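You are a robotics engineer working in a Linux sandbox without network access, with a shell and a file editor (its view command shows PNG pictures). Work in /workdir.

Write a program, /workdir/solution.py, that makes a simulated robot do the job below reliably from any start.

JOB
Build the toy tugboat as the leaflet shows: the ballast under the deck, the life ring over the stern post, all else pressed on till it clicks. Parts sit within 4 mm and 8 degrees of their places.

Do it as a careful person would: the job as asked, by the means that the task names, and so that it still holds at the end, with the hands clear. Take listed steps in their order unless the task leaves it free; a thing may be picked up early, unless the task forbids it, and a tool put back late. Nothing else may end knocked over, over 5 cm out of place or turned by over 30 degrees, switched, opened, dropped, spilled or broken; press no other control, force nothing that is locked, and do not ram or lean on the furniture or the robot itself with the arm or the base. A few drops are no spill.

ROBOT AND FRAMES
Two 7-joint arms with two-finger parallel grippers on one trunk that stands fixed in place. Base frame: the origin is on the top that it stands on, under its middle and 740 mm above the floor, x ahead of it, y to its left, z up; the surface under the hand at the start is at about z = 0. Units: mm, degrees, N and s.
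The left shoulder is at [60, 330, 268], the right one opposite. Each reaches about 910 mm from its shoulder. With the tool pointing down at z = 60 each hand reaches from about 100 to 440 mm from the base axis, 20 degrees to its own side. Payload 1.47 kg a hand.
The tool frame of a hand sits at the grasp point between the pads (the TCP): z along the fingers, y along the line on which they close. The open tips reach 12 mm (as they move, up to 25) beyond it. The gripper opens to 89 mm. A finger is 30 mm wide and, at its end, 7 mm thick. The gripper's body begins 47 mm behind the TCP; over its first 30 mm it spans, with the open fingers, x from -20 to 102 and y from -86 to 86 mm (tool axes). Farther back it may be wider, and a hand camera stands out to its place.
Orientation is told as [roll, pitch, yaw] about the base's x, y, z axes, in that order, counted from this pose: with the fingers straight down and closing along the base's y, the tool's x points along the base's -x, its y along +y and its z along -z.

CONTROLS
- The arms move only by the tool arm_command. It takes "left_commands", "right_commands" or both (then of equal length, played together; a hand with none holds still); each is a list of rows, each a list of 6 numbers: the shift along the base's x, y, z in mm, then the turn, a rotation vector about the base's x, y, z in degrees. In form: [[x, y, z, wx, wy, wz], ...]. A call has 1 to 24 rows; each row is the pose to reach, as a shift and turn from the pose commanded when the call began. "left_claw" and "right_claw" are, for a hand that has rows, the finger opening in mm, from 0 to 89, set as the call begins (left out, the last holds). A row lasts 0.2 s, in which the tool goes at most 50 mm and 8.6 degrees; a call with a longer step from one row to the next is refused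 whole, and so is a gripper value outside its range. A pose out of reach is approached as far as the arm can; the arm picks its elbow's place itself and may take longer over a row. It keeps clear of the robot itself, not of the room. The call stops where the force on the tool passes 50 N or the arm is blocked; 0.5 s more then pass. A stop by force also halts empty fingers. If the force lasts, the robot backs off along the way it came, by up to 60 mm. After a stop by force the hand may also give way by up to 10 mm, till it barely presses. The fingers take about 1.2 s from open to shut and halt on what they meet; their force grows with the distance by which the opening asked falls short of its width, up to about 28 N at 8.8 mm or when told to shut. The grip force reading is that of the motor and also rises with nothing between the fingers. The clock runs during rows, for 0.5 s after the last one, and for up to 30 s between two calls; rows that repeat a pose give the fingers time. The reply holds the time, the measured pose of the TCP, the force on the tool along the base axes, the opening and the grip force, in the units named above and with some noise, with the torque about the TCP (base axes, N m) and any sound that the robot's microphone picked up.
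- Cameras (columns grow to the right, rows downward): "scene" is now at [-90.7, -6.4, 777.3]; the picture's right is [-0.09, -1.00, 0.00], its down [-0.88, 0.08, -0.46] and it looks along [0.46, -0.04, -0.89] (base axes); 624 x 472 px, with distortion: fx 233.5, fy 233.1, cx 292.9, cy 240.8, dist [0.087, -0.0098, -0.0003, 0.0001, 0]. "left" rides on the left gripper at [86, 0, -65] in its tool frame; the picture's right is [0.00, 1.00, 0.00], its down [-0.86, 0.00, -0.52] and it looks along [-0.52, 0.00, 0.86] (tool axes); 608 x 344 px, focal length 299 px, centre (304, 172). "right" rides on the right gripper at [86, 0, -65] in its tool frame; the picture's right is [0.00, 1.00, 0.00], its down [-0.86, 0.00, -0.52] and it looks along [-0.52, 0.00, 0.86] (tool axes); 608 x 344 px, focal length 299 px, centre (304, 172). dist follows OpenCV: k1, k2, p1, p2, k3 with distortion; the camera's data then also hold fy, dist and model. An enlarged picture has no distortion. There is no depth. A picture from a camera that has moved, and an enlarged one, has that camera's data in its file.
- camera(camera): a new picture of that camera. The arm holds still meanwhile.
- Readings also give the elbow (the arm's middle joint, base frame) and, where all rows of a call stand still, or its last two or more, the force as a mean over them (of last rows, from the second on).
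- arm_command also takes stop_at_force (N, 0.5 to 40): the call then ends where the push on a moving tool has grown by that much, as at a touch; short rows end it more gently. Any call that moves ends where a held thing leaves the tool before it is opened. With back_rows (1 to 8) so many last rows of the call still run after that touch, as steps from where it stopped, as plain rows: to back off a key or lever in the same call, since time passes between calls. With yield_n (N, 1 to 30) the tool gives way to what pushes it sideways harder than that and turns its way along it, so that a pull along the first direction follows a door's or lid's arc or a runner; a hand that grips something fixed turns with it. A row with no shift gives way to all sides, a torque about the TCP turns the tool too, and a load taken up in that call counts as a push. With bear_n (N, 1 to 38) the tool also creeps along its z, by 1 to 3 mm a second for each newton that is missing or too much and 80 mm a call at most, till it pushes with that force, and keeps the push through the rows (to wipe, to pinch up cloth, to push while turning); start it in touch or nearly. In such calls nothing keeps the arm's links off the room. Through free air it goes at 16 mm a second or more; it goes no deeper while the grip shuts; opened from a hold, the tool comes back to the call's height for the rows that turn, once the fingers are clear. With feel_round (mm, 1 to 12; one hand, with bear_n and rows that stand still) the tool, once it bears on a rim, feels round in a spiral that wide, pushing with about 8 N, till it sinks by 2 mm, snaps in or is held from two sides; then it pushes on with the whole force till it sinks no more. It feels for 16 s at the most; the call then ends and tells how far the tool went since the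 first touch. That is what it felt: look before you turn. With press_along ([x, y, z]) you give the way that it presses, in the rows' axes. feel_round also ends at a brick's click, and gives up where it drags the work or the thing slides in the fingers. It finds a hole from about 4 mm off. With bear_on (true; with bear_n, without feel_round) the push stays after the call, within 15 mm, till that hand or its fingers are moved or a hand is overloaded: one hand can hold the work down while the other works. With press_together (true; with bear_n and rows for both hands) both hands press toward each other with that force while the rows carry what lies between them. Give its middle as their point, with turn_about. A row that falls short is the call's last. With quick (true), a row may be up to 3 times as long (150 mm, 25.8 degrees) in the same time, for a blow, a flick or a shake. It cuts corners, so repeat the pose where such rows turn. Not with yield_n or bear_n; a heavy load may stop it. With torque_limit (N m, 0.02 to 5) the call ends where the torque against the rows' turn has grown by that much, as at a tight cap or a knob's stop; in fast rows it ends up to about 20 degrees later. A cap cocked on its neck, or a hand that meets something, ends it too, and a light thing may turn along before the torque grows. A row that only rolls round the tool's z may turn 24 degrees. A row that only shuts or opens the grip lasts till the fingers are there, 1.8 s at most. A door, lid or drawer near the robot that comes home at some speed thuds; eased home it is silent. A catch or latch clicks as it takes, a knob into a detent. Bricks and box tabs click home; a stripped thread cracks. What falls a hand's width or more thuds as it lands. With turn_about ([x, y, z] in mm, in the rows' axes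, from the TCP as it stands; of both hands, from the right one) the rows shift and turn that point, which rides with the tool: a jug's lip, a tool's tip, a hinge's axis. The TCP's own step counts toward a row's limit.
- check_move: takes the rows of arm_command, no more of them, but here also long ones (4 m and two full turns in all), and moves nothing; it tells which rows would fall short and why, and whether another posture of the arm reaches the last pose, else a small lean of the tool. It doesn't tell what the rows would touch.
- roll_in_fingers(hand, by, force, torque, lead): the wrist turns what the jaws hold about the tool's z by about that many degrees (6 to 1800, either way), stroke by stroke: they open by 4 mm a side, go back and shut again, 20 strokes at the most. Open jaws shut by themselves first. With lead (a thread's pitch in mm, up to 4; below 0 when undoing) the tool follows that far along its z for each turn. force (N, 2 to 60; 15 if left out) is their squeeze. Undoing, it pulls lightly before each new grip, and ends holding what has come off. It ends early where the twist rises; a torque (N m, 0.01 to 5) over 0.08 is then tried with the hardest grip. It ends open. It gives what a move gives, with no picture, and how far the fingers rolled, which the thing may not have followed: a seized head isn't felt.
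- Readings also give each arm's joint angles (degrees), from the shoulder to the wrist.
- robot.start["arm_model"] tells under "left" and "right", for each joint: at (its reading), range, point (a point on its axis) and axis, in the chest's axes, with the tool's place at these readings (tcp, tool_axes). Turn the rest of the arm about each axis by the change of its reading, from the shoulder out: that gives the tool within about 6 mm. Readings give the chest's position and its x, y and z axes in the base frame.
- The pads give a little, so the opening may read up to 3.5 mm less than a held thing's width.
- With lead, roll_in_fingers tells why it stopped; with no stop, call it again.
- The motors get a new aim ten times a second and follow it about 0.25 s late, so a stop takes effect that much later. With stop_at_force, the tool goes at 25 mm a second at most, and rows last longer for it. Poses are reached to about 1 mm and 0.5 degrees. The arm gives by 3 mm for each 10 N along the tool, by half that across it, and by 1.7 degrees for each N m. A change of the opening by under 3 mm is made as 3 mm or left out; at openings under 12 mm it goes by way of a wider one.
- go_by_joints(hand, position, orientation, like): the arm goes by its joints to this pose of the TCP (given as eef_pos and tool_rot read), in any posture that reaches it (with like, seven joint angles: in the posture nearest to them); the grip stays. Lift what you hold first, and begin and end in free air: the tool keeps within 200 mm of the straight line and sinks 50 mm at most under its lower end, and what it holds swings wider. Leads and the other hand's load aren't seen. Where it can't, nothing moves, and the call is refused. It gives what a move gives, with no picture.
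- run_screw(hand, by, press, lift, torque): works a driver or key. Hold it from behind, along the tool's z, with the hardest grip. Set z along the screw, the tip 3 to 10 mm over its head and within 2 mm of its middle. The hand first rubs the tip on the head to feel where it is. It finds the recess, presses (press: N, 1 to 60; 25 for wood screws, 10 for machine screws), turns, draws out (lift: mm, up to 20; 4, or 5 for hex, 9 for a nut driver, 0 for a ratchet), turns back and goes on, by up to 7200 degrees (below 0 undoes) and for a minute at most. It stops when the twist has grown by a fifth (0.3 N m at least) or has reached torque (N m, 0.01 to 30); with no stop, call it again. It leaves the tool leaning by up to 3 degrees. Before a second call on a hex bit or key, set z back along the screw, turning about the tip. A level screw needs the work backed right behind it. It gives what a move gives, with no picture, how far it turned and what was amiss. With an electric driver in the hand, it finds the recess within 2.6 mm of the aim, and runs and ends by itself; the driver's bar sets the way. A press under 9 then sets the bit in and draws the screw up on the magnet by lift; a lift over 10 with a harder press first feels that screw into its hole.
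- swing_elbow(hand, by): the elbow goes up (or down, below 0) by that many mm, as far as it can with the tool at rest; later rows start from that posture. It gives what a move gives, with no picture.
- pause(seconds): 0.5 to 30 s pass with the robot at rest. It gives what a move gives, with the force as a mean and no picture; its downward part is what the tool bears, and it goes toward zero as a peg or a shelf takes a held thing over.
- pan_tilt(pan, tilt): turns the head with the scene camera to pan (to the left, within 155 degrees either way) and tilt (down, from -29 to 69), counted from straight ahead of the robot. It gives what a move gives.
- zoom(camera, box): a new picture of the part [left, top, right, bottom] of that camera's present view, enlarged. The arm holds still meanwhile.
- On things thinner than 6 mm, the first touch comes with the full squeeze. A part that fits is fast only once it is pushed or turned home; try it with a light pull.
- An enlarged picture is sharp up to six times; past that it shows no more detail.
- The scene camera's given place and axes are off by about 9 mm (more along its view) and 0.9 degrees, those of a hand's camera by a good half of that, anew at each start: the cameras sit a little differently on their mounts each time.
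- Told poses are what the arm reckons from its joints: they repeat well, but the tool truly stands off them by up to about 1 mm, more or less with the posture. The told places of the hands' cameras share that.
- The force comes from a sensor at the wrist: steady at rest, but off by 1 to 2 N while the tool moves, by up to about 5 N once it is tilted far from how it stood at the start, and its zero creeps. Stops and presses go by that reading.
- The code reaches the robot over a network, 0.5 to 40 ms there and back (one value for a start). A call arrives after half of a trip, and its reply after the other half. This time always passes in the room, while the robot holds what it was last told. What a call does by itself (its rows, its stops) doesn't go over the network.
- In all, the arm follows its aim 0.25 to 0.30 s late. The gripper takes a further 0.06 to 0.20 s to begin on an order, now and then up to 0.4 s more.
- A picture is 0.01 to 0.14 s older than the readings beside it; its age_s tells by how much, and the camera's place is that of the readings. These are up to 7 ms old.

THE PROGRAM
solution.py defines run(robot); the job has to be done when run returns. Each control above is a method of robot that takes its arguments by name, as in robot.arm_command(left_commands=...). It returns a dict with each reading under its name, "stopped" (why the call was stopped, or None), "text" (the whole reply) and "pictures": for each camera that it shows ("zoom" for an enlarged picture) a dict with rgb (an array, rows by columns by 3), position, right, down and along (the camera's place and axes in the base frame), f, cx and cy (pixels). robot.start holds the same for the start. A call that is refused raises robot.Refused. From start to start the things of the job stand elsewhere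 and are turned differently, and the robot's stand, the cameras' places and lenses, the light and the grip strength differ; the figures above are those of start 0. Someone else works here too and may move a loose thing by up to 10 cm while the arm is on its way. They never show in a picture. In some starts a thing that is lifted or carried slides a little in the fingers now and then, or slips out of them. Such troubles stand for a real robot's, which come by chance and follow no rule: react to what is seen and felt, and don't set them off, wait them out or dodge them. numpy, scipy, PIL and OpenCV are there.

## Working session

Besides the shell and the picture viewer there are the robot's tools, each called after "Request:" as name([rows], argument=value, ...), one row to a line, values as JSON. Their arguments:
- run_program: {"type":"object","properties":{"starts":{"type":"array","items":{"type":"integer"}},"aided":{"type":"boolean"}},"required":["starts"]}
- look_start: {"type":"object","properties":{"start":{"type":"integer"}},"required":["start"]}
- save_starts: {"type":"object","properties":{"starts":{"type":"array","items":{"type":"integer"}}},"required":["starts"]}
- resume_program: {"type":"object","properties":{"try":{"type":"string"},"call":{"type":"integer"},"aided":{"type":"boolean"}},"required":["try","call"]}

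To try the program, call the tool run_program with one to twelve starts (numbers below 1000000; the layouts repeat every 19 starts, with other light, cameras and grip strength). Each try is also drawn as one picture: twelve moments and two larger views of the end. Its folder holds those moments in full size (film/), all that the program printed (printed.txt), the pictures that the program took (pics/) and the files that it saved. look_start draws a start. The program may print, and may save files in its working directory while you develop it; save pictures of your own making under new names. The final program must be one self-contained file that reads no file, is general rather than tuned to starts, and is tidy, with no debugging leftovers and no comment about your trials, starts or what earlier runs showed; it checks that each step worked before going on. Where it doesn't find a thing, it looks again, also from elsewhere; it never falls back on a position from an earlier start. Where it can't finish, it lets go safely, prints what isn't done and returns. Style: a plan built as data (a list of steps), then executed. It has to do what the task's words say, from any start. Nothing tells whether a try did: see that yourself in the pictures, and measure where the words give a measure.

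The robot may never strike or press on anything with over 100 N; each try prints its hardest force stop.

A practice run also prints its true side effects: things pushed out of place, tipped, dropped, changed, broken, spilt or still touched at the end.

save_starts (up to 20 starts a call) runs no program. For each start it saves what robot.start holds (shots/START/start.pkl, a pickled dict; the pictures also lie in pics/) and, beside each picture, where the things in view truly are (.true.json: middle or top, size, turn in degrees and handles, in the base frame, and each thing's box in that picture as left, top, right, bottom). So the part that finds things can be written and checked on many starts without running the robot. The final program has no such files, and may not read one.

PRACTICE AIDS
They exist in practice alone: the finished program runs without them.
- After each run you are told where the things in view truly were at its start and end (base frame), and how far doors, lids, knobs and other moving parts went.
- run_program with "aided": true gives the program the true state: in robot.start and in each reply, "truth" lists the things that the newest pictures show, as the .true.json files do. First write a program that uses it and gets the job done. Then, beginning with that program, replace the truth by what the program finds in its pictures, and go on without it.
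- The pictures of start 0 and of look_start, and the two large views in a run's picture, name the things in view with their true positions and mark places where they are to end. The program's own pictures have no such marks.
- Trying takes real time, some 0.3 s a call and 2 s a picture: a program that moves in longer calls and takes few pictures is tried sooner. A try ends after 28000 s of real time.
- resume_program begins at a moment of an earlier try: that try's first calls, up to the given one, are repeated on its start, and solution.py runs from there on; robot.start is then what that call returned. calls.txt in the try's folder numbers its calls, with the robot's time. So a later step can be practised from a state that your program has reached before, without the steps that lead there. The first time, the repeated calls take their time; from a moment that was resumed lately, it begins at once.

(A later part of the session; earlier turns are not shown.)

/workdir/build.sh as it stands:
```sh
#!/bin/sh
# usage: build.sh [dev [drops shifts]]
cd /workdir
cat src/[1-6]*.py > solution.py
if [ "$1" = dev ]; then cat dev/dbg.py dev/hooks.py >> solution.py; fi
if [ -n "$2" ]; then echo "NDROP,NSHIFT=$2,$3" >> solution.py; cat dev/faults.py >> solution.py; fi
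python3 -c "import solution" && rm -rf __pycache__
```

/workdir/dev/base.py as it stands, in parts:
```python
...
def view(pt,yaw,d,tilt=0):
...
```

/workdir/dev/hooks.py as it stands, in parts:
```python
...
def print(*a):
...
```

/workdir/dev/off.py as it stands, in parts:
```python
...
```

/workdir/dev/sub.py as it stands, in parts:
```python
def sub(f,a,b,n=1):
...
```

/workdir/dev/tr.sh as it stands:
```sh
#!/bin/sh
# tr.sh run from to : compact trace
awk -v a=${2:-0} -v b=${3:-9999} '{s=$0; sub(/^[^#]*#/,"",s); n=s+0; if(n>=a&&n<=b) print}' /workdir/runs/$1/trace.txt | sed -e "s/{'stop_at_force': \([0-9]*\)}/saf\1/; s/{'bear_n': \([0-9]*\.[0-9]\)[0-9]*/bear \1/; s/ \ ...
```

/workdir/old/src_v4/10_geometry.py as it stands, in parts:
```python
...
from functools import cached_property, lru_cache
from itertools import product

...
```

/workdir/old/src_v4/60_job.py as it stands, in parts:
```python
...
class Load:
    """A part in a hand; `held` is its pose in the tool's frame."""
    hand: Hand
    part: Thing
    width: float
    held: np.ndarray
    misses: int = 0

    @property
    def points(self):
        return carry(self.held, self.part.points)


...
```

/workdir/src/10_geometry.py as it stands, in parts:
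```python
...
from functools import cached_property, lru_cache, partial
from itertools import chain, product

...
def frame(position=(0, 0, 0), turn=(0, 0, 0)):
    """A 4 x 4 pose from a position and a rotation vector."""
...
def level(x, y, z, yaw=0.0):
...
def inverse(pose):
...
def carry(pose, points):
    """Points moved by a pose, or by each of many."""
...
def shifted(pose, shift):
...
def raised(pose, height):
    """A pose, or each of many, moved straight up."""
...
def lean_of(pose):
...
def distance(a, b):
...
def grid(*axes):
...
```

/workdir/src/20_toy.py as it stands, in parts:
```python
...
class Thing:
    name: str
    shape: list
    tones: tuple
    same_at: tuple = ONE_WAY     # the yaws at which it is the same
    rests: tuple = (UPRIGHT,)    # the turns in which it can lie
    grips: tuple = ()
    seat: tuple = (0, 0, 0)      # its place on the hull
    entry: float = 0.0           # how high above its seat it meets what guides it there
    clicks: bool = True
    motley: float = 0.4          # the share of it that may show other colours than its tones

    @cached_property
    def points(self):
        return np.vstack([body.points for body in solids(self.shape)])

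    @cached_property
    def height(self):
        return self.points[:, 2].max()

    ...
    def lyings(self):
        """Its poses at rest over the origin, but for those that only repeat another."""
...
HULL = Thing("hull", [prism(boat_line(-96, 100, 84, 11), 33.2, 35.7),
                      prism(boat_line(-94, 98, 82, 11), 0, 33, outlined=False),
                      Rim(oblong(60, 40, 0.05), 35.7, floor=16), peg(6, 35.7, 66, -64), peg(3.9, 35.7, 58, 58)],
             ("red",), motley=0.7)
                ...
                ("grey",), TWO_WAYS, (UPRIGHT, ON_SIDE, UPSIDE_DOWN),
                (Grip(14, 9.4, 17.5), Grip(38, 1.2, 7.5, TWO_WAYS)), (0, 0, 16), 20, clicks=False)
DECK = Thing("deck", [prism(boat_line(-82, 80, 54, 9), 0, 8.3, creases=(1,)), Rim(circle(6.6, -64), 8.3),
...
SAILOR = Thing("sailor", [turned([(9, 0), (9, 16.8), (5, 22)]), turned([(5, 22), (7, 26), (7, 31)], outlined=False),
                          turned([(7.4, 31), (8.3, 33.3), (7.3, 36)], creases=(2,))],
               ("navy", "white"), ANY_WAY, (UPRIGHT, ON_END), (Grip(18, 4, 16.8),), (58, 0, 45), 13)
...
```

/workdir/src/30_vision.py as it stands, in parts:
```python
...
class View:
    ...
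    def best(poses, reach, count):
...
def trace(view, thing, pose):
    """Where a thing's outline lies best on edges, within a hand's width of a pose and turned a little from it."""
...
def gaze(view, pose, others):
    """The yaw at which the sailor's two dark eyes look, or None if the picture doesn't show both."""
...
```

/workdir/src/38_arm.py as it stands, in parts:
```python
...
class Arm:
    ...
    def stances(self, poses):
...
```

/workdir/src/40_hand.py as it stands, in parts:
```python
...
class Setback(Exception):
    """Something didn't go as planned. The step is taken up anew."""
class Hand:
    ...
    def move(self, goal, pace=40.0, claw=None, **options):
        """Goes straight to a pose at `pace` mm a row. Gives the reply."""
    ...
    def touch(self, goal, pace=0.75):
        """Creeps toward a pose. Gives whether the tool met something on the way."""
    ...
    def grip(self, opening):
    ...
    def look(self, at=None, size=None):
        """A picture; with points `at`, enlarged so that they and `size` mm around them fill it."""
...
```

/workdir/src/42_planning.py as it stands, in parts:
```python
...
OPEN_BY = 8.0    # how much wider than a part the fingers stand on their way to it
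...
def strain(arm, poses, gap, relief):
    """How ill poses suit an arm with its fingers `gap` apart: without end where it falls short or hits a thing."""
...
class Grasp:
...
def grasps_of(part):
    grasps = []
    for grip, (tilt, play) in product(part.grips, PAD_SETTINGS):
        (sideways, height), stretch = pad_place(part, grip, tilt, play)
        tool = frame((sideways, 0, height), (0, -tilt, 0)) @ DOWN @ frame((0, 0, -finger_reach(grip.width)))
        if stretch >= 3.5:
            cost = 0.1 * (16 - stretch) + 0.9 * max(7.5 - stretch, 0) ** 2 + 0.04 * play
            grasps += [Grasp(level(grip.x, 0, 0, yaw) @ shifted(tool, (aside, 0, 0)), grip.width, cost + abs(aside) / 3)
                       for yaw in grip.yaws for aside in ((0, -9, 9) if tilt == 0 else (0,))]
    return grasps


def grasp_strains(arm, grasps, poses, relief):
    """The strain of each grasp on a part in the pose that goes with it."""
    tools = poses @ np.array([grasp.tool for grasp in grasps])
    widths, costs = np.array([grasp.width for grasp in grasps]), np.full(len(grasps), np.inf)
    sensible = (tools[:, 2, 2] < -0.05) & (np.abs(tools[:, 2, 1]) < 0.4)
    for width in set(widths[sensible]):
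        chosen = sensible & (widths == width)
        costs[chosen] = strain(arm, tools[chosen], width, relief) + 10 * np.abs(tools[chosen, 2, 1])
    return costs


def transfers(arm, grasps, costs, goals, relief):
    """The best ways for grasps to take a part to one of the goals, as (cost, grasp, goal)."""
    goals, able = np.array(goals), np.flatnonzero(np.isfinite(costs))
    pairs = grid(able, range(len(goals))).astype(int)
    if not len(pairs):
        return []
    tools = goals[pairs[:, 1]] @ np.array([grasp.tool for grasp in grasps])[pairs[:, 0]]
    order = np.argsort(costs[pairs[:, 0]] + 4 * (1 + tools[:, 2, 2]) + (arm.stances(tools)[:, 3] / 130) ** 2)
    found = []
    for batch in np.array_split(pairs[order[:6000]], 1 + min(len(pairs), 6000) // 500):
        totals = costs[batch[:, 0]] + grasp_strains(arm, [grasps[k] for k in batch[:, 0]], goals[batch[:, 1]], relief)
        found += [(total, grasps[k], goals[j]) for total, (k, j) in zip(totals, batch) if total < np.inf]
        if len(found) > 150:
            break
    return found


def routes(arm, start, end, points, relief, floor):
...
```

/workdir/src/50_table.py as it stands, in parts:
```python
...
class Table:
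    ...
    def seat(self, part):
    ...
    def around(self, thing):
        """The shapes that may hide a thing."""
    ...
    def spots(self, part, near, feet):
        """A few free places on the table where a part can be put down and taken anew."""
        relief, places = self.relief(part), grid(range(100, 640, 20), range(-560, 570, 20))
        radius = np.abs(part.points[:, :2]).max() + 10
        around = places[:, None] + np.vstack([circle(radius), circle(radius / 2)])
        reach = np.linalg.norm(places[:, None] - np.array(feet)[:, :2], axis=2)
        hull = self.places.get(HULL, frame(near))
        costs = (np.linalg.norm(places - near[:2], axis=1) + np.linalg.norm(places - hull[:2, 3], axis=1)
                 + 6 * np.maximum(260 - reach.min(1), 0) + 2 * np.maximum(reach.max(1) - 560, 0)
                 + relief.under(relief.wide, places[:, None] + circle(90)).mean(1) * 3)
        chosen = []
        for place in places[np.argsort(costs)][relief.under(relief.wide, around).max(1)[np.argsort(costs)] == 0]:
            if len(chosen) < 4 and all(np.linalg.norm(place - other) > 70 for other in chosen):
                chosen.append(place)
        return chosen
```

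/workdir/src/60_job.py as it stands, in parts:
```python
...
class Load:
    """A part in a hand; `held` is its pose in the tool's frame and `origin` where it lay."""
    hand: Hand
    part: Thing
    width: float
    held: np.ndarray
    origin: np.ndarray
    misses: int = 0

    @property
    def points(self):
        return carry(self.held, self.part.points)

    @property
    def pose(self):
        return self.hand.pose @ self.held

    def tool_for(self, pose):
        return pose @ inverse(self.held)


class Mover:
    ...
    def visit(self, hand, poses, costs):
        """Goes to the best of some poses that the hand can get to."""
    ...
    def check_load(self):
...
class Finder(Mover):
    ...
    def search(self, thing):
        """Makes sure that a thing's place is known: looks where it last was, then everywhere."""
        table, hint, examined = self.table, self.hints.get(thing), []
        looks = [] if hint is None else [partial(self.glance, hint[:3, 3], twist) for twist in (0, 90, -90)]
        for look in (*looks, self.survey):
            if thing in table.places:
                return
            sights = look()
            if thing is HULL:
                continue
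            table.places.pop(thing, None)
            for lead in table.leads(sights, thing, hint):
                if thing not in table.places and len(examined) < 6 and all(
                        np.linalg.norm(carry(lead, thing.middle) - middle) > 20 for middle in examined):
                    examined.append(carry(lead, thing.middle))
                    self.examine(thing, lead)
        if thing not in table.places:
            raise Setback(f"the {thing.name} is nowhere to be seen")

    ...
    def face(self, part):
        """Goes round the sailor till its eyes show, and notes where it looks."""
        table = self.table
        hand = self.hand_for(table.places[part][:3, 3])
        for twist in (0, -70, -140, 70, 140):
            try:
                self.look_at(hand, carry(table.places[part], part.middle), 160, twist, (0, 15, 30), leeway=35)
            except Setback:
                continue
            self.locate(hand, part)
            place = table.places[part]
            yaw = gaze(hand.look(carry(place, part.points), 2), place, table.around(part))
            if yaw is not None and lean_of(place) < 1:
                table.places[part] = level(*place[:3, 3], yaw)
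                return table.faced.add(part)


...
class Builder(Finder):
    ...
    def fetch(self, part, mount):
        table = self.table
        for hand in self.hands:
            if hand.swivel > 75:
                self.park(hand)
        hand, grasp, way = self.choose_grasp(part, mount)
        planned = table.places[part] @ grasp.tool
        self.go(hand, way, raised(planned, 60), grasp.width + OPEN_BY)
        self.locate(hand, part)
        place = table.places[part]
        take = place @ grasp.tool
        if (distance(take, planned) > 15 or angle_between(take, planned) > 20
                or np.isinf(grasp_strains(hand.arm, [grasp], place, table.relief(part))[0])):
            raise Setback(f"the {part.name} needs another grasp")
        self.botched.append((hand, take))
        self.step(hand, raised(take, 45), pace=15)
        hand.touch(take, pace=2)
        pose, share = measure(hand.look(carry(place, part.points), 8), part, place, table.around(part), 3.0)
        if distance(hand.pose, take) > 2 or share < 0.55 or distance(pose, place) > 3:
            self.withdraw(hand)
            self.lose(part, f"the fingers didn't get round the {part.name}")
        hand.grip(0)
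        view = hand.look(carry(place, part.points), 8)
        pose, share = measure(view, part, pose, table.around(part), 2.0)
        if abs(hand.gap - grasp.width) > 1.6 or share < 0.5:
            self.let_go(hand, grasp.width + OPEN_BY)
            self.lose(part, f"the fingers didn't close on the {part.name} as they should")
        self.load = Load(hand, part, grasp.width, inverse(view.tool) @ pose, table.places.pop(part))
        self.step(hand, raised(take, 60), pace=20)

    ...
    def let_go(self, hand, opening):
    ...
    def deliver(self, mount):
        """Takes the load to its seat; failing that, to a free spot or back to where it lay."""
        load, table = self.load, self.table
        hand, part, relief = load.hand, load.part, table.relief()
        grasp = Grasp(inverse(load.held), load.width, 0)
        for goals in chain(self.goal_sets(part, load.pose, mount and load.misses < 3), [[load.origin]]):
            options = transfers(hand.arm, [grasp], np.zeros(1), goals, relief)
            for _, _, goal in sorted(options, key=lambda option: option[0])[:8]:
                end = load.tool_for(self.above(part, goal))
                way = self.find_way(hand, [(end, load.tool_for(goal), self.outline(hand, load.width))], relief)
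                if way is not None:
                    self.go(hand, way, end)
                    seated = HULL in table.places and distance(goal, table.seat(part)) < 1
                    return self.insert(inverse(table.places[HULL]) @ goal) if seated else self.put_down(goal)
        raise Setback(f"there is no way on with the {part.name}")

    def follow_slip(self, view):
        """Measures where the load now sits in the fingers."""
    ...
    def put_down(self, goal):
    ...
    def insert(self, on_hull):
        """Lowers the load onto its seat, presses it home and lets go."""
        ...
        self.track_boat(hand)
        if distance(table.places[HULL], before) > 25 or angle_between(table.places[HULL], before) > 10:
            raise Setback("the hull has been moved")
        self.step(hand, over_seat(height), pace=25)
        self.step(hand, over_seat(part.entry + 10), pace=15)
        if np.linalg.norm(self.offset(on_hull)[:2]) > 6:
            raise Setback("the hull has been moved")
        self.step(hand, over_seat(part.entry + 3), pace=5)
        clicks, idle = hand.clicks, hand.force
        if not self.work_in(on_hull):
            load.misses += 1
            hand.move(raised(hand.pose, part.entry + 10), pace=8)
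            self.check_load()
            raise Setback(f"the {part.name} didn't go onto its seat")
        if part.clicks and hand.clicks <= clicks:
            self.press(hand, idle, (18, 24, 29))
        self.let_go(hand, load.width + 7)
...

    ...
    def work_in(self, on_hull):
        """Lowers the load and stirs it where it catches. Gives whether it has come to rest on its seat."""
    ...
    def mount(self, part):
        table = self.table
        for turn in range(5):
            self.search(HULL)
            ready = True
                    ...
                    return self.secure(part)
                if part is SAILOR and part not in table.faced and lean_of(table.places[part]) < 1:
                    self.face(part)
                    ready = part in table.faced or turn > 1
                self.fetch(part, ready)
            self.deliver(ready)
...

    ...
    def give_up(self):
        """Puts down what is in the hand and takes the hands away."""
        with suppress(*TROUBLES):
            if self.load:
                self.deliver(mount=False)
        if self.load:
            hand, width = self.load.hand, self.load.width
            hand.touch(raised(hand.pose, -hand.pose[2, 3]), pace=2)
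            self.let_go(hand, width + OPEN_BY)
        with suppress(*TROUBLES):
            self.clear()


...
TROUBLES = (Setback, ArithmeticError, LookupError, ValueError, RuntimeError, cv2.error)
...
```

```bash
cd /workdir && cat dev/s4.py; for r in runs/01[6-9]_* runs/02[01]_*; do [ -f $r/trace.txt ] || continue; python3 - $r <<'EOF'
import sys,re
L=open(sys.argv[1]+'/trace.txt').read().split('\n'); out=[]
for l in L:
    if 'MOUNTED ballast' in l: break
    m=re.search(r'== ballast (\w+) \[(.*?)\]',l)
    if m: s=m.group(2).split(); out.append(f'r{s[0]}t{s[4]}')
    m=re.search(r'offset ballast \[(.*?)\]',l)
    if m: out.append('('+','.join(m.group(1).split())+')')
    if 'Setback' in l: out.append('S')
    if 'INJECT' in l: out.append('I')
print(sys.argv[1][5:],' '.join(out)[:150])
EOF
done | grep -v 't-\?0\. ([^ ]*) ([^ ]*)$' 
```

```text
exec(open('/workdir/dev/off.py').read())
for run in sys.argv[1:]:
    L=load(f'012_start{run}'); T=L[-1]['truth']; P={THING[n]:p for n,p in tposes(T).items()}; A={s:Arm(L[-1]['start'],s) for s in('left','right')}
    S=[Sight(mkview(e)) for e in L[:-1]]; U=carve(S)
    tr=[(TRAY,level(*T[k]['centre'][:2],0,T[k]['yaw'])) for k in T if 'tray' in k]; o=''; t=time.time()
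    for th in PARTS:
        R=Relief(U,tr+[(a,p) for a,p in P.items() if a is not th]); G=grasps_of(th); F=[]
        seat=P[HULL]@frame(th.seat)
        for s,arm in A.items():
            c=grasp_strains(arm,G,P[th],R)+[g.cost for g in G]
            F+=[(*f,s) for f in transfers(arm,G,c,[seat@level(0,0,0,y) for y in th.same_at],R)]
        F.sort(key=lambda f:f[0])
        if F:
            c,g,goal,s=F[0]; a,b=A[s].stances(np.array([P[th]@g.tool,goal@g.tool]))
            pts=np.vstack([finger_points(g.width,1.)[::7],body_points(g.width),carry(inverse(g.tool),th.points)])
            W=routes(A[s],P[th]@g.tool,raised(goal@g.tool,40),pts,R,100)
            o+=f' {th.name[:4]}:{s[0]}{c:.1f}/{a[3]:.0f},{b[3]:.0f},t{a[4]:.0f}/{W[0][:,2,3].max() if W else -1:.0f}'
        else: o+=f' {th.name[:4]}:NONE'
        P[th]=seat
    print(run,o,round(time.time()-t))
018_start38 r152.t28. (0.1,-0.4,29.9) (-1.2,0.5,-0.1)
018_start39 S S S S S S S S S S S S
018_start40 r149.t14. (-0.8,0.,29.7) (-0.1,-0.6,-0.8)
018_start41 r163.t28. (0.,0.,29.2) (-0.4,0.4,-0.5)
018_start42 r148.t28. (-0.8,0.1,29.3) (0.3,0.6,0.1)
018_start44 r158.t28. (-1.4,0.4,28.5) (-0.5,0.5,-0.6)
018_start45 r204.t7. (-0.3,0.3,29.7) (-0.3,-0.4,-0.9)
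018_start52 r158.t28. (-0.2,-0.5,29.8) (-1.2,-0.2,-0.7)
018_start54 S S S S S S S S S S S S
018_start55 r205.t14. (-0.5,0.2,29.1) (-0.2,0.2,-0.2)
019_start57 r150.t28. (0.4,0.4,29.8) (0.,-0.,0.4)
019_start65 r204.t7. (0.,0.2,29.2) (-0.2,-0.4,-0.9)
019_start66 r157.t28. (-0.8,0.3,29.7) (-0.8,0.7,-0.6)
019_start67 r178.t28. (-0.1,0.7,29.2) (-0.4,0.1,-0.3)
019_start74 r202.t14. (-0.5,-1.1,29.7) (-0.6,0.3,-1.)
019_start75 r201.t7. (0.1,0.5,30.) (-0.1,0.4,-0.6)
020_start76 r150.t28. I S (0.1,-0.4,29.6) (-0.5,0.5,-0.4)
020_start78 r149.t14. (-0.2,-0.,30.) (-0.,-0.2,-0.5)
020_start79 r162.t28. I S r388.t0. S (-0.1,0.1,29.9) (-0.4,-0.4,-1.3)
020_start80 r149.t28. I S r190.t28. S r190.t28. S r191.t28. S r190.t28. S r191.t28. S r190.t28. S r191.t28. S r190.t28. S r191.t28. S r191.t28. S r191.t28. S
020_start81 r555.t0. I S r402.t0. S r402.t-0. S S r402.t0. S S r402.t0. S S r402.t0. S S r402.t0. S S
020_start84 r205.t7. (-0.2,0.1,29.8) (0.2,-0.,-0.3)
020_start91 r251.t0. I S r186.t7. S r186.t7. S r186.t7. S r186.t7. S r186.t7. S r186.t7. S r186.t7. S r186.t7. S r186.t7. S r186.t7. S r186.t7. S
020_start92 r177.t28. (-0.2,-0.1,29.9) (0.1,-0.7,0.4)
020_start93 r206.t14. I S S r197.t7. (-0.6,0.3,29.8) (-0.,0.5,-0.8)
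021_start76 r150.t28. I S (-0.6,0.4,29.7) (-0.2,-0.,17.8) (1.6,0.6,14.1) (1.5,0.2,13.2) (2.2,-0.6,13.1) (4.3,0.4,12.5) S S S S S S S S S
021_start78 r149.t28. (0.3,0.4,30.8) (0.1,0.6,0.3)
021_start91 r251.t-0. I S r187.t7. (-0.8,-0.1,28.9) (-0.7,0.4,-1.)
021_start92 r176.t28. (0.8,0.3,29.6) (-0.5,0.1,-0.)
```

```bash
cd /workdir && W=200 dev/tr.sh 021_start91 272 332 | grep -v 'elbow' | head -50; W=200 dev/tr.sh 021_start91 495 516 | head -30; ls runs/021_start91/*exam*sail* | head -4
```

```text
[366.5 #272] left {} [222.5 261.5 144.2] F [-0.3 -0.3 0.3] gap 30.0 ['heard: thud']
[371.5 #275] PRINT Setback: the sailor slipped out of the fingers.
[375.4 #277] at left [173 -23 261 -0 -15 0.] [-14 -91 15 164 24 93 -31.]
[380.0 #281] at left [136 -26 144 -0 0 0.] [1 -91 25 179 25 92 -24.]
[386.2 #286] at left [177 -24 262 91 -15 0.] [26 -64 11 156 -5 89 98.]
[394.5 #290] at left [177 -22 262 -91 -15 -0.] [20 -64 -12 156 4 89 -98.]
[396.8 #293] at left [268 -18 145 -74 0 -0.] [16 -36 2 163 2 53 -76.]
[399.6 #296] at left [272 -17 144 0 0 0.] [-1 -36 18 162 13 54 -11.]
[402.5 #299] at left [269 -16 144 74 0 -0.] [-16 -41 33 162 25 57 54.]
[402.5 #300] examine sailor lead [315 252 18.] -> [299.9 255.1 53.5] [-132.6 90] 0.23 3 ([169, 276, 9], -103, 93)
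[408.4 #302] at left [270 30 400 -0 -25 -0.] [-20 -61 -5 141 -7 75 7.]
[410.8 #305] at left [470 -5 401 -0 -25 0.] [-1 -20 5 118 2 58 -2.]
[414.2 #308] at left [330 -55 399 -0 -25 -0.] [28 -51 15 136 19 70 -18.]
[417.3 #311] at left [250 -15 401 0 -25 -0.] [8 -65 3 142 5 78 -5.]
[421.1 #314] at left [380 80 350 0 -0 0.] [-31 -26 -38 115 -16 86 15.]
[422.8 #315] unwound left [-31 -26 -38 115 -16 86 15.] [-78 -19 -2 116 -1 83 1.]
[427.1 #318] at right [270 -30 400 0 -25 -0.] [-50 -61 9 140 14 76 -15.]
[429.7 #321] at right [470 5 401 -0 -25 0.] [-40 -26 35 117 22 61 -16.]
[434.6 #325] at right [330 55 400 -0 -25 0.] [38 -49 10 136 13 68 -12.]
[436.8 #328] at right [250 15 400 0 -25 0.] [16 -64 -1 142 -1 77 0.]
[436.8 #329] PRINT Setback: the sailor is nowhere to be seen.
[442.4 #331] at right [380 -80 350 0 -0 0.] [-19 -30 -46 115 -21 87 20.]
[445.0 #332] unwound right [-19 -30 -46 115 -21 87 20.] [-77 -19 -2 116 -1 83 1.]
[663.4 #495] elbow left [-32 -91 36 154 28 102 48.] [25 -64 11 156 -4 89 98.] 0.8 1.7
[663.4 #495] at left [177 -24 262 91 -15 0.] [25 -64 11 156 -4 89 98.]
[671.7 #499] elbow left [88 -98 -37 152 -32 109 -39.] [18 -64 -10 156 6 89 -99.] 1.0 1.8
[671.7 #499] at left [176 -22 262 -91 -15 -0.] [18 -64 -10 156 6 89 -99.]
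[674.9 #502] at left [268 -18 145 -74 0 0.] [14 -36 4 163 3 53 -76.]
[677.8 #505] at left [271 -17 145 -0 0 0.] [-2 -37 20 162 14 54 -12.]
[680.7 #508] at left [268 -16 144 74 0 0.] [-18 -42 34 162 27 58 53.]
[680.7 #509] examine sailor lead [315 252 18.] -> [306.9 256.6 30.5] [-139.5 80] 0.76 3 ([169, 276, 9], -103, 93)
[685.6 #510] PRINT Setback: the left hand can't get to where it has to.
[686.7 #511] PRINT Setback: the left hand can't get to where it has to.
[687.8 #512] PRINT Setback: the left hand can't get to where it has to.
[688.9 #513] PRINT Setback: the left hand can't get to where it has to.
[690.0 #514] PRINT Setback: the left hand can't get to where it has to.
[694.2 #516] at left [380 80 350 0 -0 0.] [-49 -21 -25 116 -9 84 8.]
[694.2 #516] PRINT Gave up at the step 'mount' Not on the boat: sailor, life ring, funnel top, wheelhouse, roof, lamp.
[694.2 #516] end, real 1400
[694.2 #516] peak MB 351
runs/021_start91/300_exam0_sailor.jpg
runs/021_start91/300_exam1_sailor.jpg
runs/021_start91/300_exam2_sailor.jpg
runs/021_start91/352_exam0_sailor.jpg
```

```bash
cd /workdir && W=200 dev/tr.sh 021_start80 255 345 | grep -v 'elbow\|unwound' | head -50; cd runs/021_start80; ls *exam*sail* *locate_sail* | head -12
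```

```text
[401.4 #257] at right [467 72 103 -0 -0 -0.] [22 15 52 127 -18 45 13.]
[401.4 #259] locate sailor [198.96 132.54 13.2 -177.24 90] 0.83 ([181, 133, 16], -91, 80)
[401.4 #260] gaze None ([181, 133, 16], -91, 80)
[407.5 #264] at right [470 77 95 -62 -0 -0.] [34 15 44 127 -16 43 74.]
[407.5 #266] locate sailor [198.69 132.17 13.2 -91.49 90] 0.9 ([181, 133, 16], -91, 80)
[407.5 #267] gaze None ([181, 133, 16], -91, 80)
[413.4 #271] at right [475 75 96 -134 15 -0.] [32 10 40 136 11 28 122.]
[413.4 #273] locate sailor [198.87 131.36 13.2 135.49 90] 0.88 ([181, 133, 16], -91, 80)
[413.4 #274] gaze None ([181, 133, 16], -91, 80)
[423.0 #279] at right [471 74 94 62 0 0.] [13 25 63 125 -31 48 -39.]
[423.0 #281] locate sailor [200.49 132.16 13.2 -88.12 90] 0.78 ([181, 133, 16], -91, 80)
[423.0 #282] gaze 94.31413811947101 ([181, 133, 16], -91, 80)
[430.1 #287] at right [490 74 94 136 -0 0.] [38 18 38 122 -16 45 -125.]
[430.1 #289] locate sailor [179.04 126.84 4.2 -0 0] 0.77 ([181, 133, 16], -91, 80)
[430.1 #290] gaze None ([181, 133, 16], -91, 80)
[430.1 #292] == sailor right [472 75 35 -75 7 0.] w 18 top 133.0
[441.7 #296] at right [472 75 95 -75 7 0.] [53 14 20 125 3 45 71.]
[441.7 #298] locate sailor [198.91 131.83 13.2 179.32 90] 0.89 ([181, 133, 16], -91, 80)
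[441.7 #298] not held sailor [163.74 132.99 178.23] [0.89, 0.63] gap 26.0
[441.7 #298] PRINT Setback: the sailor needs another grasp.
[441.7 #298] PRINT Setback: no hand can take the sailor where it lies.
[447.0 #301] at right [479 73 262 -0 -15 0.] [53 -11 19 127 5 48 -4.]
[448.6 #303] notice sailor[201 132 13 180 90.]
[452.5 #305] at right [479 75 139 -74 0 -0.] [51 9 25 122 -5 50 78.]
[455.5 #308] at right [482 75 140 -0 0 -0.] [50 10 26 122 -6 50 5.]
[458.4 #311] at right [479 76 140 75 -0 -0.] [43 10 34 123 -7 49 -69.]
[458.4 #312] examine sailor lead [183 132 13.] -> [182 132.7 15] [-115.4 79] 0.99 3 ([181, 133, 16], -91, 80)
[467.9 #316] at right [478 75 95 60 0 0.] [45 14 31 125 -11 43 -52.]
[474.4 #318] right saf3 stop [181.9 132.7 48.3] F [1.3 0.4 0.7] gap 0.0
[476.6 #319] right {'bear_n': 4} [216.7 133.1 47.9] F [0 0.4 2.7] gap 0.0
[476.6 #319] drag [35 0 0.]
[478.2 #320] PRINT Setback: no hand can take the sailor where it lies.
[480.7 #322] at right [479 73 261 -0 -15 0.] [38 -12 33 126 9 49 -7.]
[482.7 #324] notice life ring[228 197 4 0 0.]
[486.8 #326] at right [490 71 139 -75 0 -0.] [36 12 37 120 -10 51 82.]
[489.7 #329] at right [492 72 139 0 -0 -0.] [28 15 46 120 -14 51 10.]
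[492.6 #332] at right [490 72 139 74 -0 -0.] [18 17 57 120 -19 52 -61.]
[492.6 #333] examine sailor lead [215 134 13.] -> [214.1 133.5 14.5] [152.8 78.4] 0.99 3 ([214, 134, 16], -86, 79)
[501.1 #337] at right [488 72 94 60 -0 0.] [23 22 50 122 -23 46 -43.]
[507.6 #339] right saf3 stop [213.8 133.3 48.4] F [1.4 0.4 0.7] gap 0.0
[509.8 #340] right {'bear_n': 4} [248.2 133.9 47.8] F [-1 0.3 3.1] gap 0.0
[509.8 #340] drag [35 0 0.]
[511.4 #341] PRINT Setback: no hand can take the sailor where it lies.
[513.8 #343] at right [492 70 261 0 -15 -0.] [14 -13 53 124 14 49 -10.]
[515.8 #345] notice life ring[254 197 4 0 0.] sailor[265 138 13 -165 90.]
259_locate_sailor.jpg
266_locate_sailor.jpg
273_locate_sailor.jpg
281_locate_sailor.jpg
289_locate_sailor.jpg
298_locate_sailor.jpg
312_exam0_sailor.jpg
312_exam1_sailor.jpg
312_exam2_sailor.jpg
333_exam0_sailor.jpg
333_exam1_sailor.jpg
333_exam2_sailor.jpg
```

```bash
cd /workdir/runs/021_start80; python3 ../../mont.py /tmp/m.png 3 500 259_locate_sailor.jpg 266_locate_sailor.jpg 312_exam0_sailor.jpg 312_exam1_sailor.jpg 333_exam0_sailor.jpg 333_exam2_sailor.jpg; cd /workdir; W=200 dev/tr.sh 021_start80 140 185 | grep -v 'elbow\|unwound\| at ' | head -20
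```

```text
[204.1 #141] INJECT drop deck [240 74 84 -91 0.]
[210.7 #145] PRINT Setback: the deck slipped out of the fingers.
[214.6 #149] notice hull[193 -87 -0 -84 0.]
[242.6 #158] examine deck lead [248 72 10.] -> [247.8 70.9 19] [-84.6 6.3] 0.89 3 ([249, 72, 19], -84, 6)
[242.6 #160] == deck left [311 -53 33 -32 6 -0.] w 54 top 136.0
[269.5 #164] locate deck [247.23 72.07 9.02 -84.7 6.29] 0.96 ([249, 72, 19], -84, 6)
[280.2 #170] held deck [246.59 71.65 -84.83] [0.97, 0.94] gap 54.0
[282.7 #173] insert deck [426 -72 59 -12 0 -0.] [61 2 11 136 -1 42 -11.]
[283.9 #175] slip deck [-0.08 0.01 -2.72 -0 2.01 -0] 0.91
[283.9 #176] hull [194.74 -97.81 -83.39] [0.99] ([196, -100, 33], -83, 0)
[288.8 #179] slip deck [0 0 -0.11 -0 -0 -0] 0.93
[288.8 #179] offset deck [0.4 0.2 40]
[300.2 #182] left saf3 stop [193.4 -85.4 63.3] F [0.6 0.2 0] gap 54.0
[300.2 #183] slip deck [-0 -0 0.18 -0 -0 -0] 0.96
[300.2 #183] offset deck [0.5 0.2 1.9]
[302.5 #184] left {'bear_n': 17} [193.7 -85.8 63] F [-0.8 2.8 16.6] gap 54.0
[303.9 #185] left {'bear_n': 23} [193.5 -85.3 62.1] F [-0.2 3.8 22] gap 54.0 ['heard: snap']
```

View /tmp/m.png

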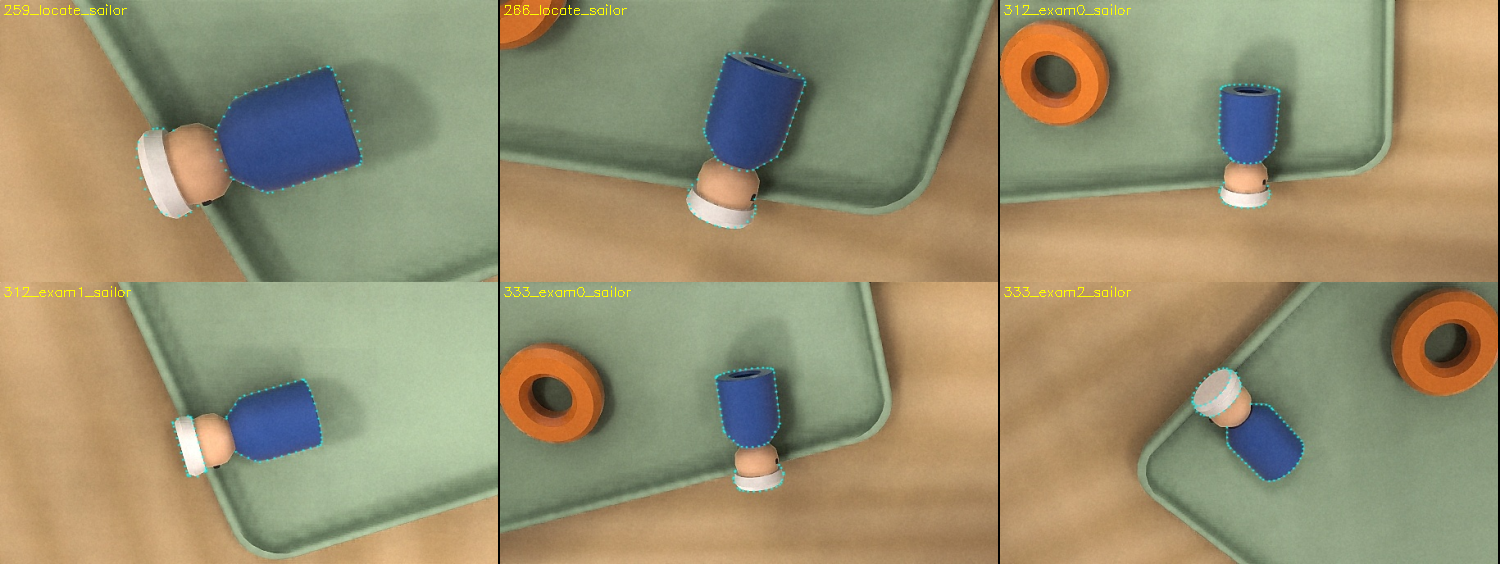

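```bash
cd /workdir && cp -r src old/src_v6 && cat dev/sub.py && python3 - <<'EOF'
exec(open('dev/sub.py').read())
sub('20','''    clicks: bool = True
''','''    clicks: bool = True
    steepest: float = 30.0       # how far the tool may lean as it puts it on its seat
''')
sub('20','(0, 0, 16), 20, clicks=False)','(0, 0, 16), 20, clicks=False, steepest=16)')
sub('42','''    width: float
    cost: float

''','''    width: float
    cost: float

    @property
    def lean(self):
        return 180 - lean_of(self.tool)

''')
sub('42','''            grasps += [Grasp(level(grip.x, 0, 0, yaw) @ shifted(tool, (aside, 0, 0)), grip.width, cost + abs(aside) / 3)
                       for yaw in grip.yaws for aside in ((0, -9, 9) if tilt == 0 else (0,))]
''','''            dodges = [(-9, 0, 0), (9, 0, 0)] if tilt == 0 else [(0, 0, -5)] if 60 <= abs(tilt) <= 120 else []
            grasps += [Grasp(level(grip.x, 0, 0, yaw) @ tool @ frame(dodge), grip.width, cost + np.linalg.norm(dodge) / 3)
                       for yaw in grip.yaws for dodge in ((0, 0, 0), *dodges)]
''')
sub('42','''    for width in set(widths[sensible]):
        chosen = sensible & (widths == width)
        costs[chosen] = strain(arm, tools[chosen], width, relief) + 10 * np.abs(tools[chosen, 2, 1])
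    return costs


def transfers(arm, grasps, costs, goals, relief):
    """The best ways for grasps to take a part to one of the goals, as (cost, grasp, goal)."""
    goals, able = np.array(goals), np.flatnonzero(np.isfinite(costs))
    pairs = grid(able, range(len(goals))).astype(int)
    if not len(pairs):
        return []
    tools = goals[pairs[:, 1]] @ np.array([grasp.tool for grasp in grasps])[pairs[:, 0]]
    order = np.argsort(costs[pairs[:, 0]] + 4 * (1 + tools[:, 2, 2]) + (arm.stances(tools)[:, 3] / 130) ** 2)
    found = []
    for batch in np.array_split(pairs[order[:6000]], 1 + min(len(pairs), 6000) // 500):
        totals = costs[batch[:, 0]] + grasp_strains(arm, [grasps[k] for k in batch[:, 0]], goals[batch[:, 1]], relief)
        found += [(total, grasps[k], goals[j]) for total, (k, j) in zip(totals, batch) if total < np.inf]
        if len(found) > 150:
            break
    return found
''','''    for width in set(widths[sensible]):
        chosen = sensible & (widths == width)
        distinct, index = np.unique(tools[chosen].round(4), axis=0, return_inverse=True)
        strains = [strain(arm, batch, width, relief) for batch in np.array_split(distinct, 1 + len(distinct) // 500)]
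        costs[chosen] = np.concatenate(strains)[index.ravel()] + 10 * np.abs(tools[chosen, 2, 1])
    return costs


def strain_table(arm, grasps, poses, relief):
    """The strain of every grasp (columns) on a part in every pose (rows)."""
    strains = grasp_strains(arm, grasps * len(poses), np.repeat(poses, len(grasps), axis=0), relief)
    return strains.reshape(len(poses), len(grasps))


def transfers(arm, grasps, costs, goals, prospects, relief):
    """The ways for grasps to take a part to one of the goals, as (cost, grasp, goal)."""
    able, open_goals = np.flatnonzero(np.isfinite(costs)), np.flatnonzero(np.isfinite(prospects))
    if not len(able) or not len(open_goals):
        return []
    totals = strain_table(arm, [grasps[k] for k in able], np.array(goals)[open_goals], relief)
    totals += costs[able] + prospects[open_goals, None]
    return [(totals[j, k], grasps[able[k]], goals[open_goals[j]]) for j, k in np.argwhere(np.isfinite(totals))]
''')
EOF
sed -n '/    def goal_sets/,/    def point_at/p' src/60_job.py
```

```text
def sub(f,a,b,n=1):
    f=f if '/' in f else [g for g in __import__('glob').glob('/workdir/src/'+f+'*')][0]
    s=open(f).read(); assert s.count(a)>=1,(f,a); assert n==0 or s.count(a)==1,('many',f,a); open(f,'w').write(s.replace(a,b))
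    def goal_sets(self, part, place, mount):
        """Where a part is to go: its seat; failing that, a free spot from which it can be taken better."""
        if mount:
            yield self.table.seats(part)
        spots = self.table.spots(part, place[:3, 3], [hand.arm.foot for hand in self.hands])
        upright = [level(0, 0, 0, yaw) for yaw in range(0, 360, 30)]
        for poses in (upright, [pose for pose in part.lyings if 45 < lean_of(pose) < 135][::2]):
            if spots and poses:
                yield [shifted(pose, (*spot, 0)) for spot in spots for pose in poses]

    def above(self, part, goal):
        """A part's pose over a goal, clear of the boat."""
        lowest = carry(goal, part.points)[:, 2].min()
        return raised(goal, max(self.table.top() + 6 - lowest, part.entry + 22))

    def choose_grasp(self, part, mount):
        """The hand and grasp that suit a part's place and its goal best, with the way there."""
        place, grasps, relief = self.table.places[part], grasps_of(part), self.table.relief(part)
        takes = place @ np.array([grasp.tool for grasp in grasps])
        costs = {hand: grasp_strains(hand.arm, grasps, place, relief) + [grasp.cost for grasp in grasps]
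                 + 0.7 * self.is_parked(hand) for hand in self.hands}
        for hand, botched in self.botched:
            costs[hand] += [2 * (distance(take, botched) < 15 and angle_between(take, botched) < 20) for take in takes]
        for goals in self.goal_sets(part, place, mount):
            options = [(*option, hand) for hand in self.hands
                       for option in transfers(hand.arm, grasps, costs[hand], goals, relief)]
            refused = []
            for cost, grasp, goal, hand in sorted(options, key=lambda option: option[0]):
                take, put = place @ grasp.tool, goal @ grasp.tool
                if cost > 22 or len(refused) > 15:
                    break
                if any(hand is other and angle_between(take, a) < 16 and distance(put, b) < 50
                       and angle_between(put, b) < 31 for other, a, b in refused):
                    continue
                self.make_way(hand)
                carried = self.outline(hand, grasp.width, carry(inverse(grasp.tool), part.points))
                way = self.find_way(hand, [(raised(take, 60), take, self.outline(hand, grasp.width)),
                                           (self.above(part, goal) @ grasp.tool, put, carried)], relief)
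                if way is not None:
                    return hand, grasp, way
                refused.append((hand, take, put))
        if part in self.hints:
            self.drag(part)
        self.lose(part, f"no hand can take the {part.name} where it lies")

    def point_at(self, hand, crown, relief):
```

```bash
cd /workdir && python3 - <<'EOF'
exec(open('dev/sub.py').read())
sub('60','''    def goal_sets(self, part, place, mount):
        """Where a part is to go: its seat; failing that, a free spot from which it can be taken better."""
        if mount:
            yield self.table.seats(part)
        spots = self.table.spots(part, place[:3, 3], [hand.arm.foot for hand in self.hands])
        upright = [level(0, 0, 0, yaw) for yaw in range(0, 360, 30)]
        for poses in (upright, [pose for pose in part.lyings if 45 < lean_of(pose) < 135][::2]):
            if spots and poses:
                yield [shifted(pose, (*spot, 0)) for spot in spots for pose in poses]
''','''    def spots(self, part, place):
        return self.table.spots(part, place[:3, 3], [hand.arm.foot for hand in self.hands])

    def goal_sets(self, part, place, mount, relief):
        """Where a part is to go: its seat; failing that, a free spot on which it stands, or else lies.

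        Gives the goals, what each will cost later, and how far the tool may lean on the part."""
        if mount:
            seats = self.table.seats(part)
            yield seats, np.zeros(len(seats)), part.steepest
        upright = [level(0, 0, 0, yaw) for yaw in range(0, 360, 30)]
        lying = [max((pose @ level(0, 0, 0, yaw) for yaw in part.same_at), key=lambda p: p[2, :3] @ place[2, :3])
                 for pose in part.lyings[::2] if 45 < lean_of(pose) < 135]
        for poses in (upright, lying):
            goals = [shifted(pose, (*spot, 0)) for spot in self.spots(part, place) for pose in poses]
            if goals:
                yield goals, self.prospects(part, goals, relief), 180

    def prospects(self, part, goals, relief):
        """How much harder it is to take a part on toward its seat from each goal than from the best."""
        grasps, costs = [grasp for grasp in grasps_of(part) if grasp.lean < part.steepest], []
        for hand in self.hands:
            puts = np.minimum(strain_table(hand.arm, grasps, self.table.seats(part), relief).min(0), 8)
            costs.append(strain_table(hand.arm, grasps, goals, relief) + puts + [grasp.cost for grasp in grasps])
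        costs = np.min(costs, (0, 2))
        return costs - min(costs.min(), 20)
''')
sub('60','''        for goals in self.goal_sets(part, place, mount):
            options = [(*option, hand) for hand in self.hands
                       for option in transfers(hand.arm, grasps, costs[hand], goals, relief)]
''','''        for goals, prospects, steepest in self.goal_sets(part, place, mount, relief):
            barred = [0 if grasp.lean < steepest else np.inf for grasp in grasps]
            options = [(*option, hand) for hand in self.hands
                       for option in transfers(hand.arm, grasps, costs[hand] + barred, goals, prospects, relief)]
''')
sub('60','''        """Takes the load to its seat; failing that, to a free spot or back to where it lay."""
''','''        """Takes the load to its seat; failing that, to a free spot."""
''')
sub('60','''        for goals in chain(self.goal_sets(part, load.pose, mount and load.misses < 3), [[load.origin]]):
            options = transfers(hand.arm, [grasp], np.zeros(1), goals, relief)
''','''        mount = mount and load.misses < 3 and grasp.lean < part.steepest + 3
        for goals, prospects, _ in self.goal_sets(part, load.pose, mount, relief):
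            options = transfers(hand.arm, [grasp], np.zeros(1), goals, prospects, relief)
''')
sub('60','''                    seated = HULL in table.places and distance(goal, table.seat(part)) < 1
                    return self.insert(inverse(table.places[HULL]) @ goal) if seated else self.put_down(goal)
        raise Setback(f"there is no way on with the {part.name}")
''','''                    seated = distance(goal, table.seat(part)) < 1
                    return self.insert(inverse(table.places[HULL]) @ goal) if seated else self.put_down(goal)
        self.release()
        raise Setback(f"there was no way on with the {part.name}")

    def release(self):
        """Lowers the load, however it hangs, till it touches, over free ground if the hand can get there."""
        load = self.load
        hand = load.hand
        stances = hand.arm.stances(np.array([hand.pose, *(level(*spot, 110) for spot in self.spots(load.part, load.pose))]))
        stances[:, 3:] = stances[0, 3:]
        with suppress(Setback):
            self.visit(hand, hand.arm.poses(stances), 10.0 * (np.arange(len(stances)) == 0))
        hand.touch(raised(hand.pose, -hand.pose[2, 3]), pace=2)
        self.hints[load.part] = load.pose
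        self.let_go(hand, load.width + OPEN_BY)
''')
sub('60','''        with suppress(*TROUBLES):
            if self.load:
                self.deliver(mount=False)
        if self.load:
            hand, width = self.load.hand, self.load.width
            hand.touch(raised(hand.pose, -hand.pose[2, 3]), pace=2)
            self.let_go(hand, width + OPEN_BY)
        with suppress(*TROUBLES):
''','''        with suppress(*TROUBLES):
            if self.load:
                self.release()
        with suppress(*TROUBLES):
''')
sub('60','''    """A part in a hand; `held` is its pose in the tool's frame and `origin` where it lay."""''','''    """A part in a hand; `held` is its pose in the tool's frame."""''')
sub('60','''    origin: np.ndarray
''','')
sub('60','''        self.load = Load(hand, part, grasp.width, inverse(view.tool) @ pose, table.places.pop(part))
''','''        self.load = Load(hand, part, grasp.width, inverse(view.tool) @ pose)
        del table.places[part]
''')
sub('60','''        clicks, idle = hand.clicks, hand.force
        if not self.work_in(on_hull):
            load.misses += 1
            hand.move(raised(hand.pose, part.entry + 10), pace=8)
            self.check_load()
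''','''        clicks, idle, held = hand.clicks, hand.force, load.held
        if not self.work_in(on_hull):
            load.misses, load.held = load.misses + 1, held
            hand.move(raised(hand.pose, part.entry + 10), pace=8)
            self.check_load()
            self.follow_slip(hand.look(carry(load.pose, part.points), 22))
''')
sub('60','''            sights = look()
            if thing is HULL:
                continue
''','''            try:
                sights = look()
            except Setback:
                continue
            if thing is HULL:
                continue
''')
sub('60','''            place = table.places[part]
            yaw = gaze(hand.look(carry(place, part.points), 2), place, table.around(part))
            if yaw is not None and lean_of(place) < 1:
''','''            place = table.places[part]
            if lean_of(place) > 1:
                return
            yaw = gaze(hand.look(carry(place, part.points), 2), place, table.around(part))
            if yaw is not None:
''')
sub('60','''                if part is SAILOR and part not in table.faced and lean_of(table.places[part]) < 1:
                    self.face(part)
                    ready = part in table.faced or turn > 1
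''','''                if part is SAILOR and part not in table.faced:
                    if lean_of(table.places[part]) < 1:
                        self.face(part)
                    ready = part in table.faced or turn > 3
''')
sub('60','for turn in range(5):','for turn in range(6):')
sub('10','from itertools import chain, product','from itertools import product')
sub('50','if len(chosen) < 4 and','if len(chosen) < 6 and')
EOF
./build.sh && cat dev/off.py | head -40
```

```text
import pickle,time,glob,sys
exec(''.join(open(f).read() for f in sorted(glob.glob('/workdir/src/[1-6]*.py'))))
exec(open('/workdir/dev/dbg.py').read())
class FH:
    def __init__(s,side,mount,gap=89): s.side,s.mount,s.gap=side,mount,gap; s.white=np.ones(3)
def mkview(e,hand=None):
    h=hand or FH(e['side'],e['mount'].copy()); h.gap=e['gap']; T=e['told']
    return View(dict(rgb=e['rgb'],f=e['f'],cx=e['centre'][0]+.5,cy=e['centre'][1]+.5,right=T[:3,0],down=T[:3,1],along=T[:3,2],position=T[:3,3]),h)
def load(run):
    L=[]; f=open(f'/workdir/runs/{run}/log.pkl','rb')
    while True:
        try: x=pickle.load(f)
        except EOFError: break
        L+=x if isinstance(x,list) else [x]
    for e in L:
        if 'rgb' in e and e['rgb'].ndim<3: e['rgb']=cv2.imdecode(e['rgb'],1)
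    return L
def tposes(T):
    P={}
    for n,m in NAMES.items():
        if m in T:
            t=T[m]; P[n]=level(*t['centre'][:2],0 if n=='hull' else 4.3,t['yaw'])
            if n=='hull': P[n]=P[n]@frame((-2,0,0))
            if n=='deck': P[n]=P[n]@frame((1,0,0))
    return P
```

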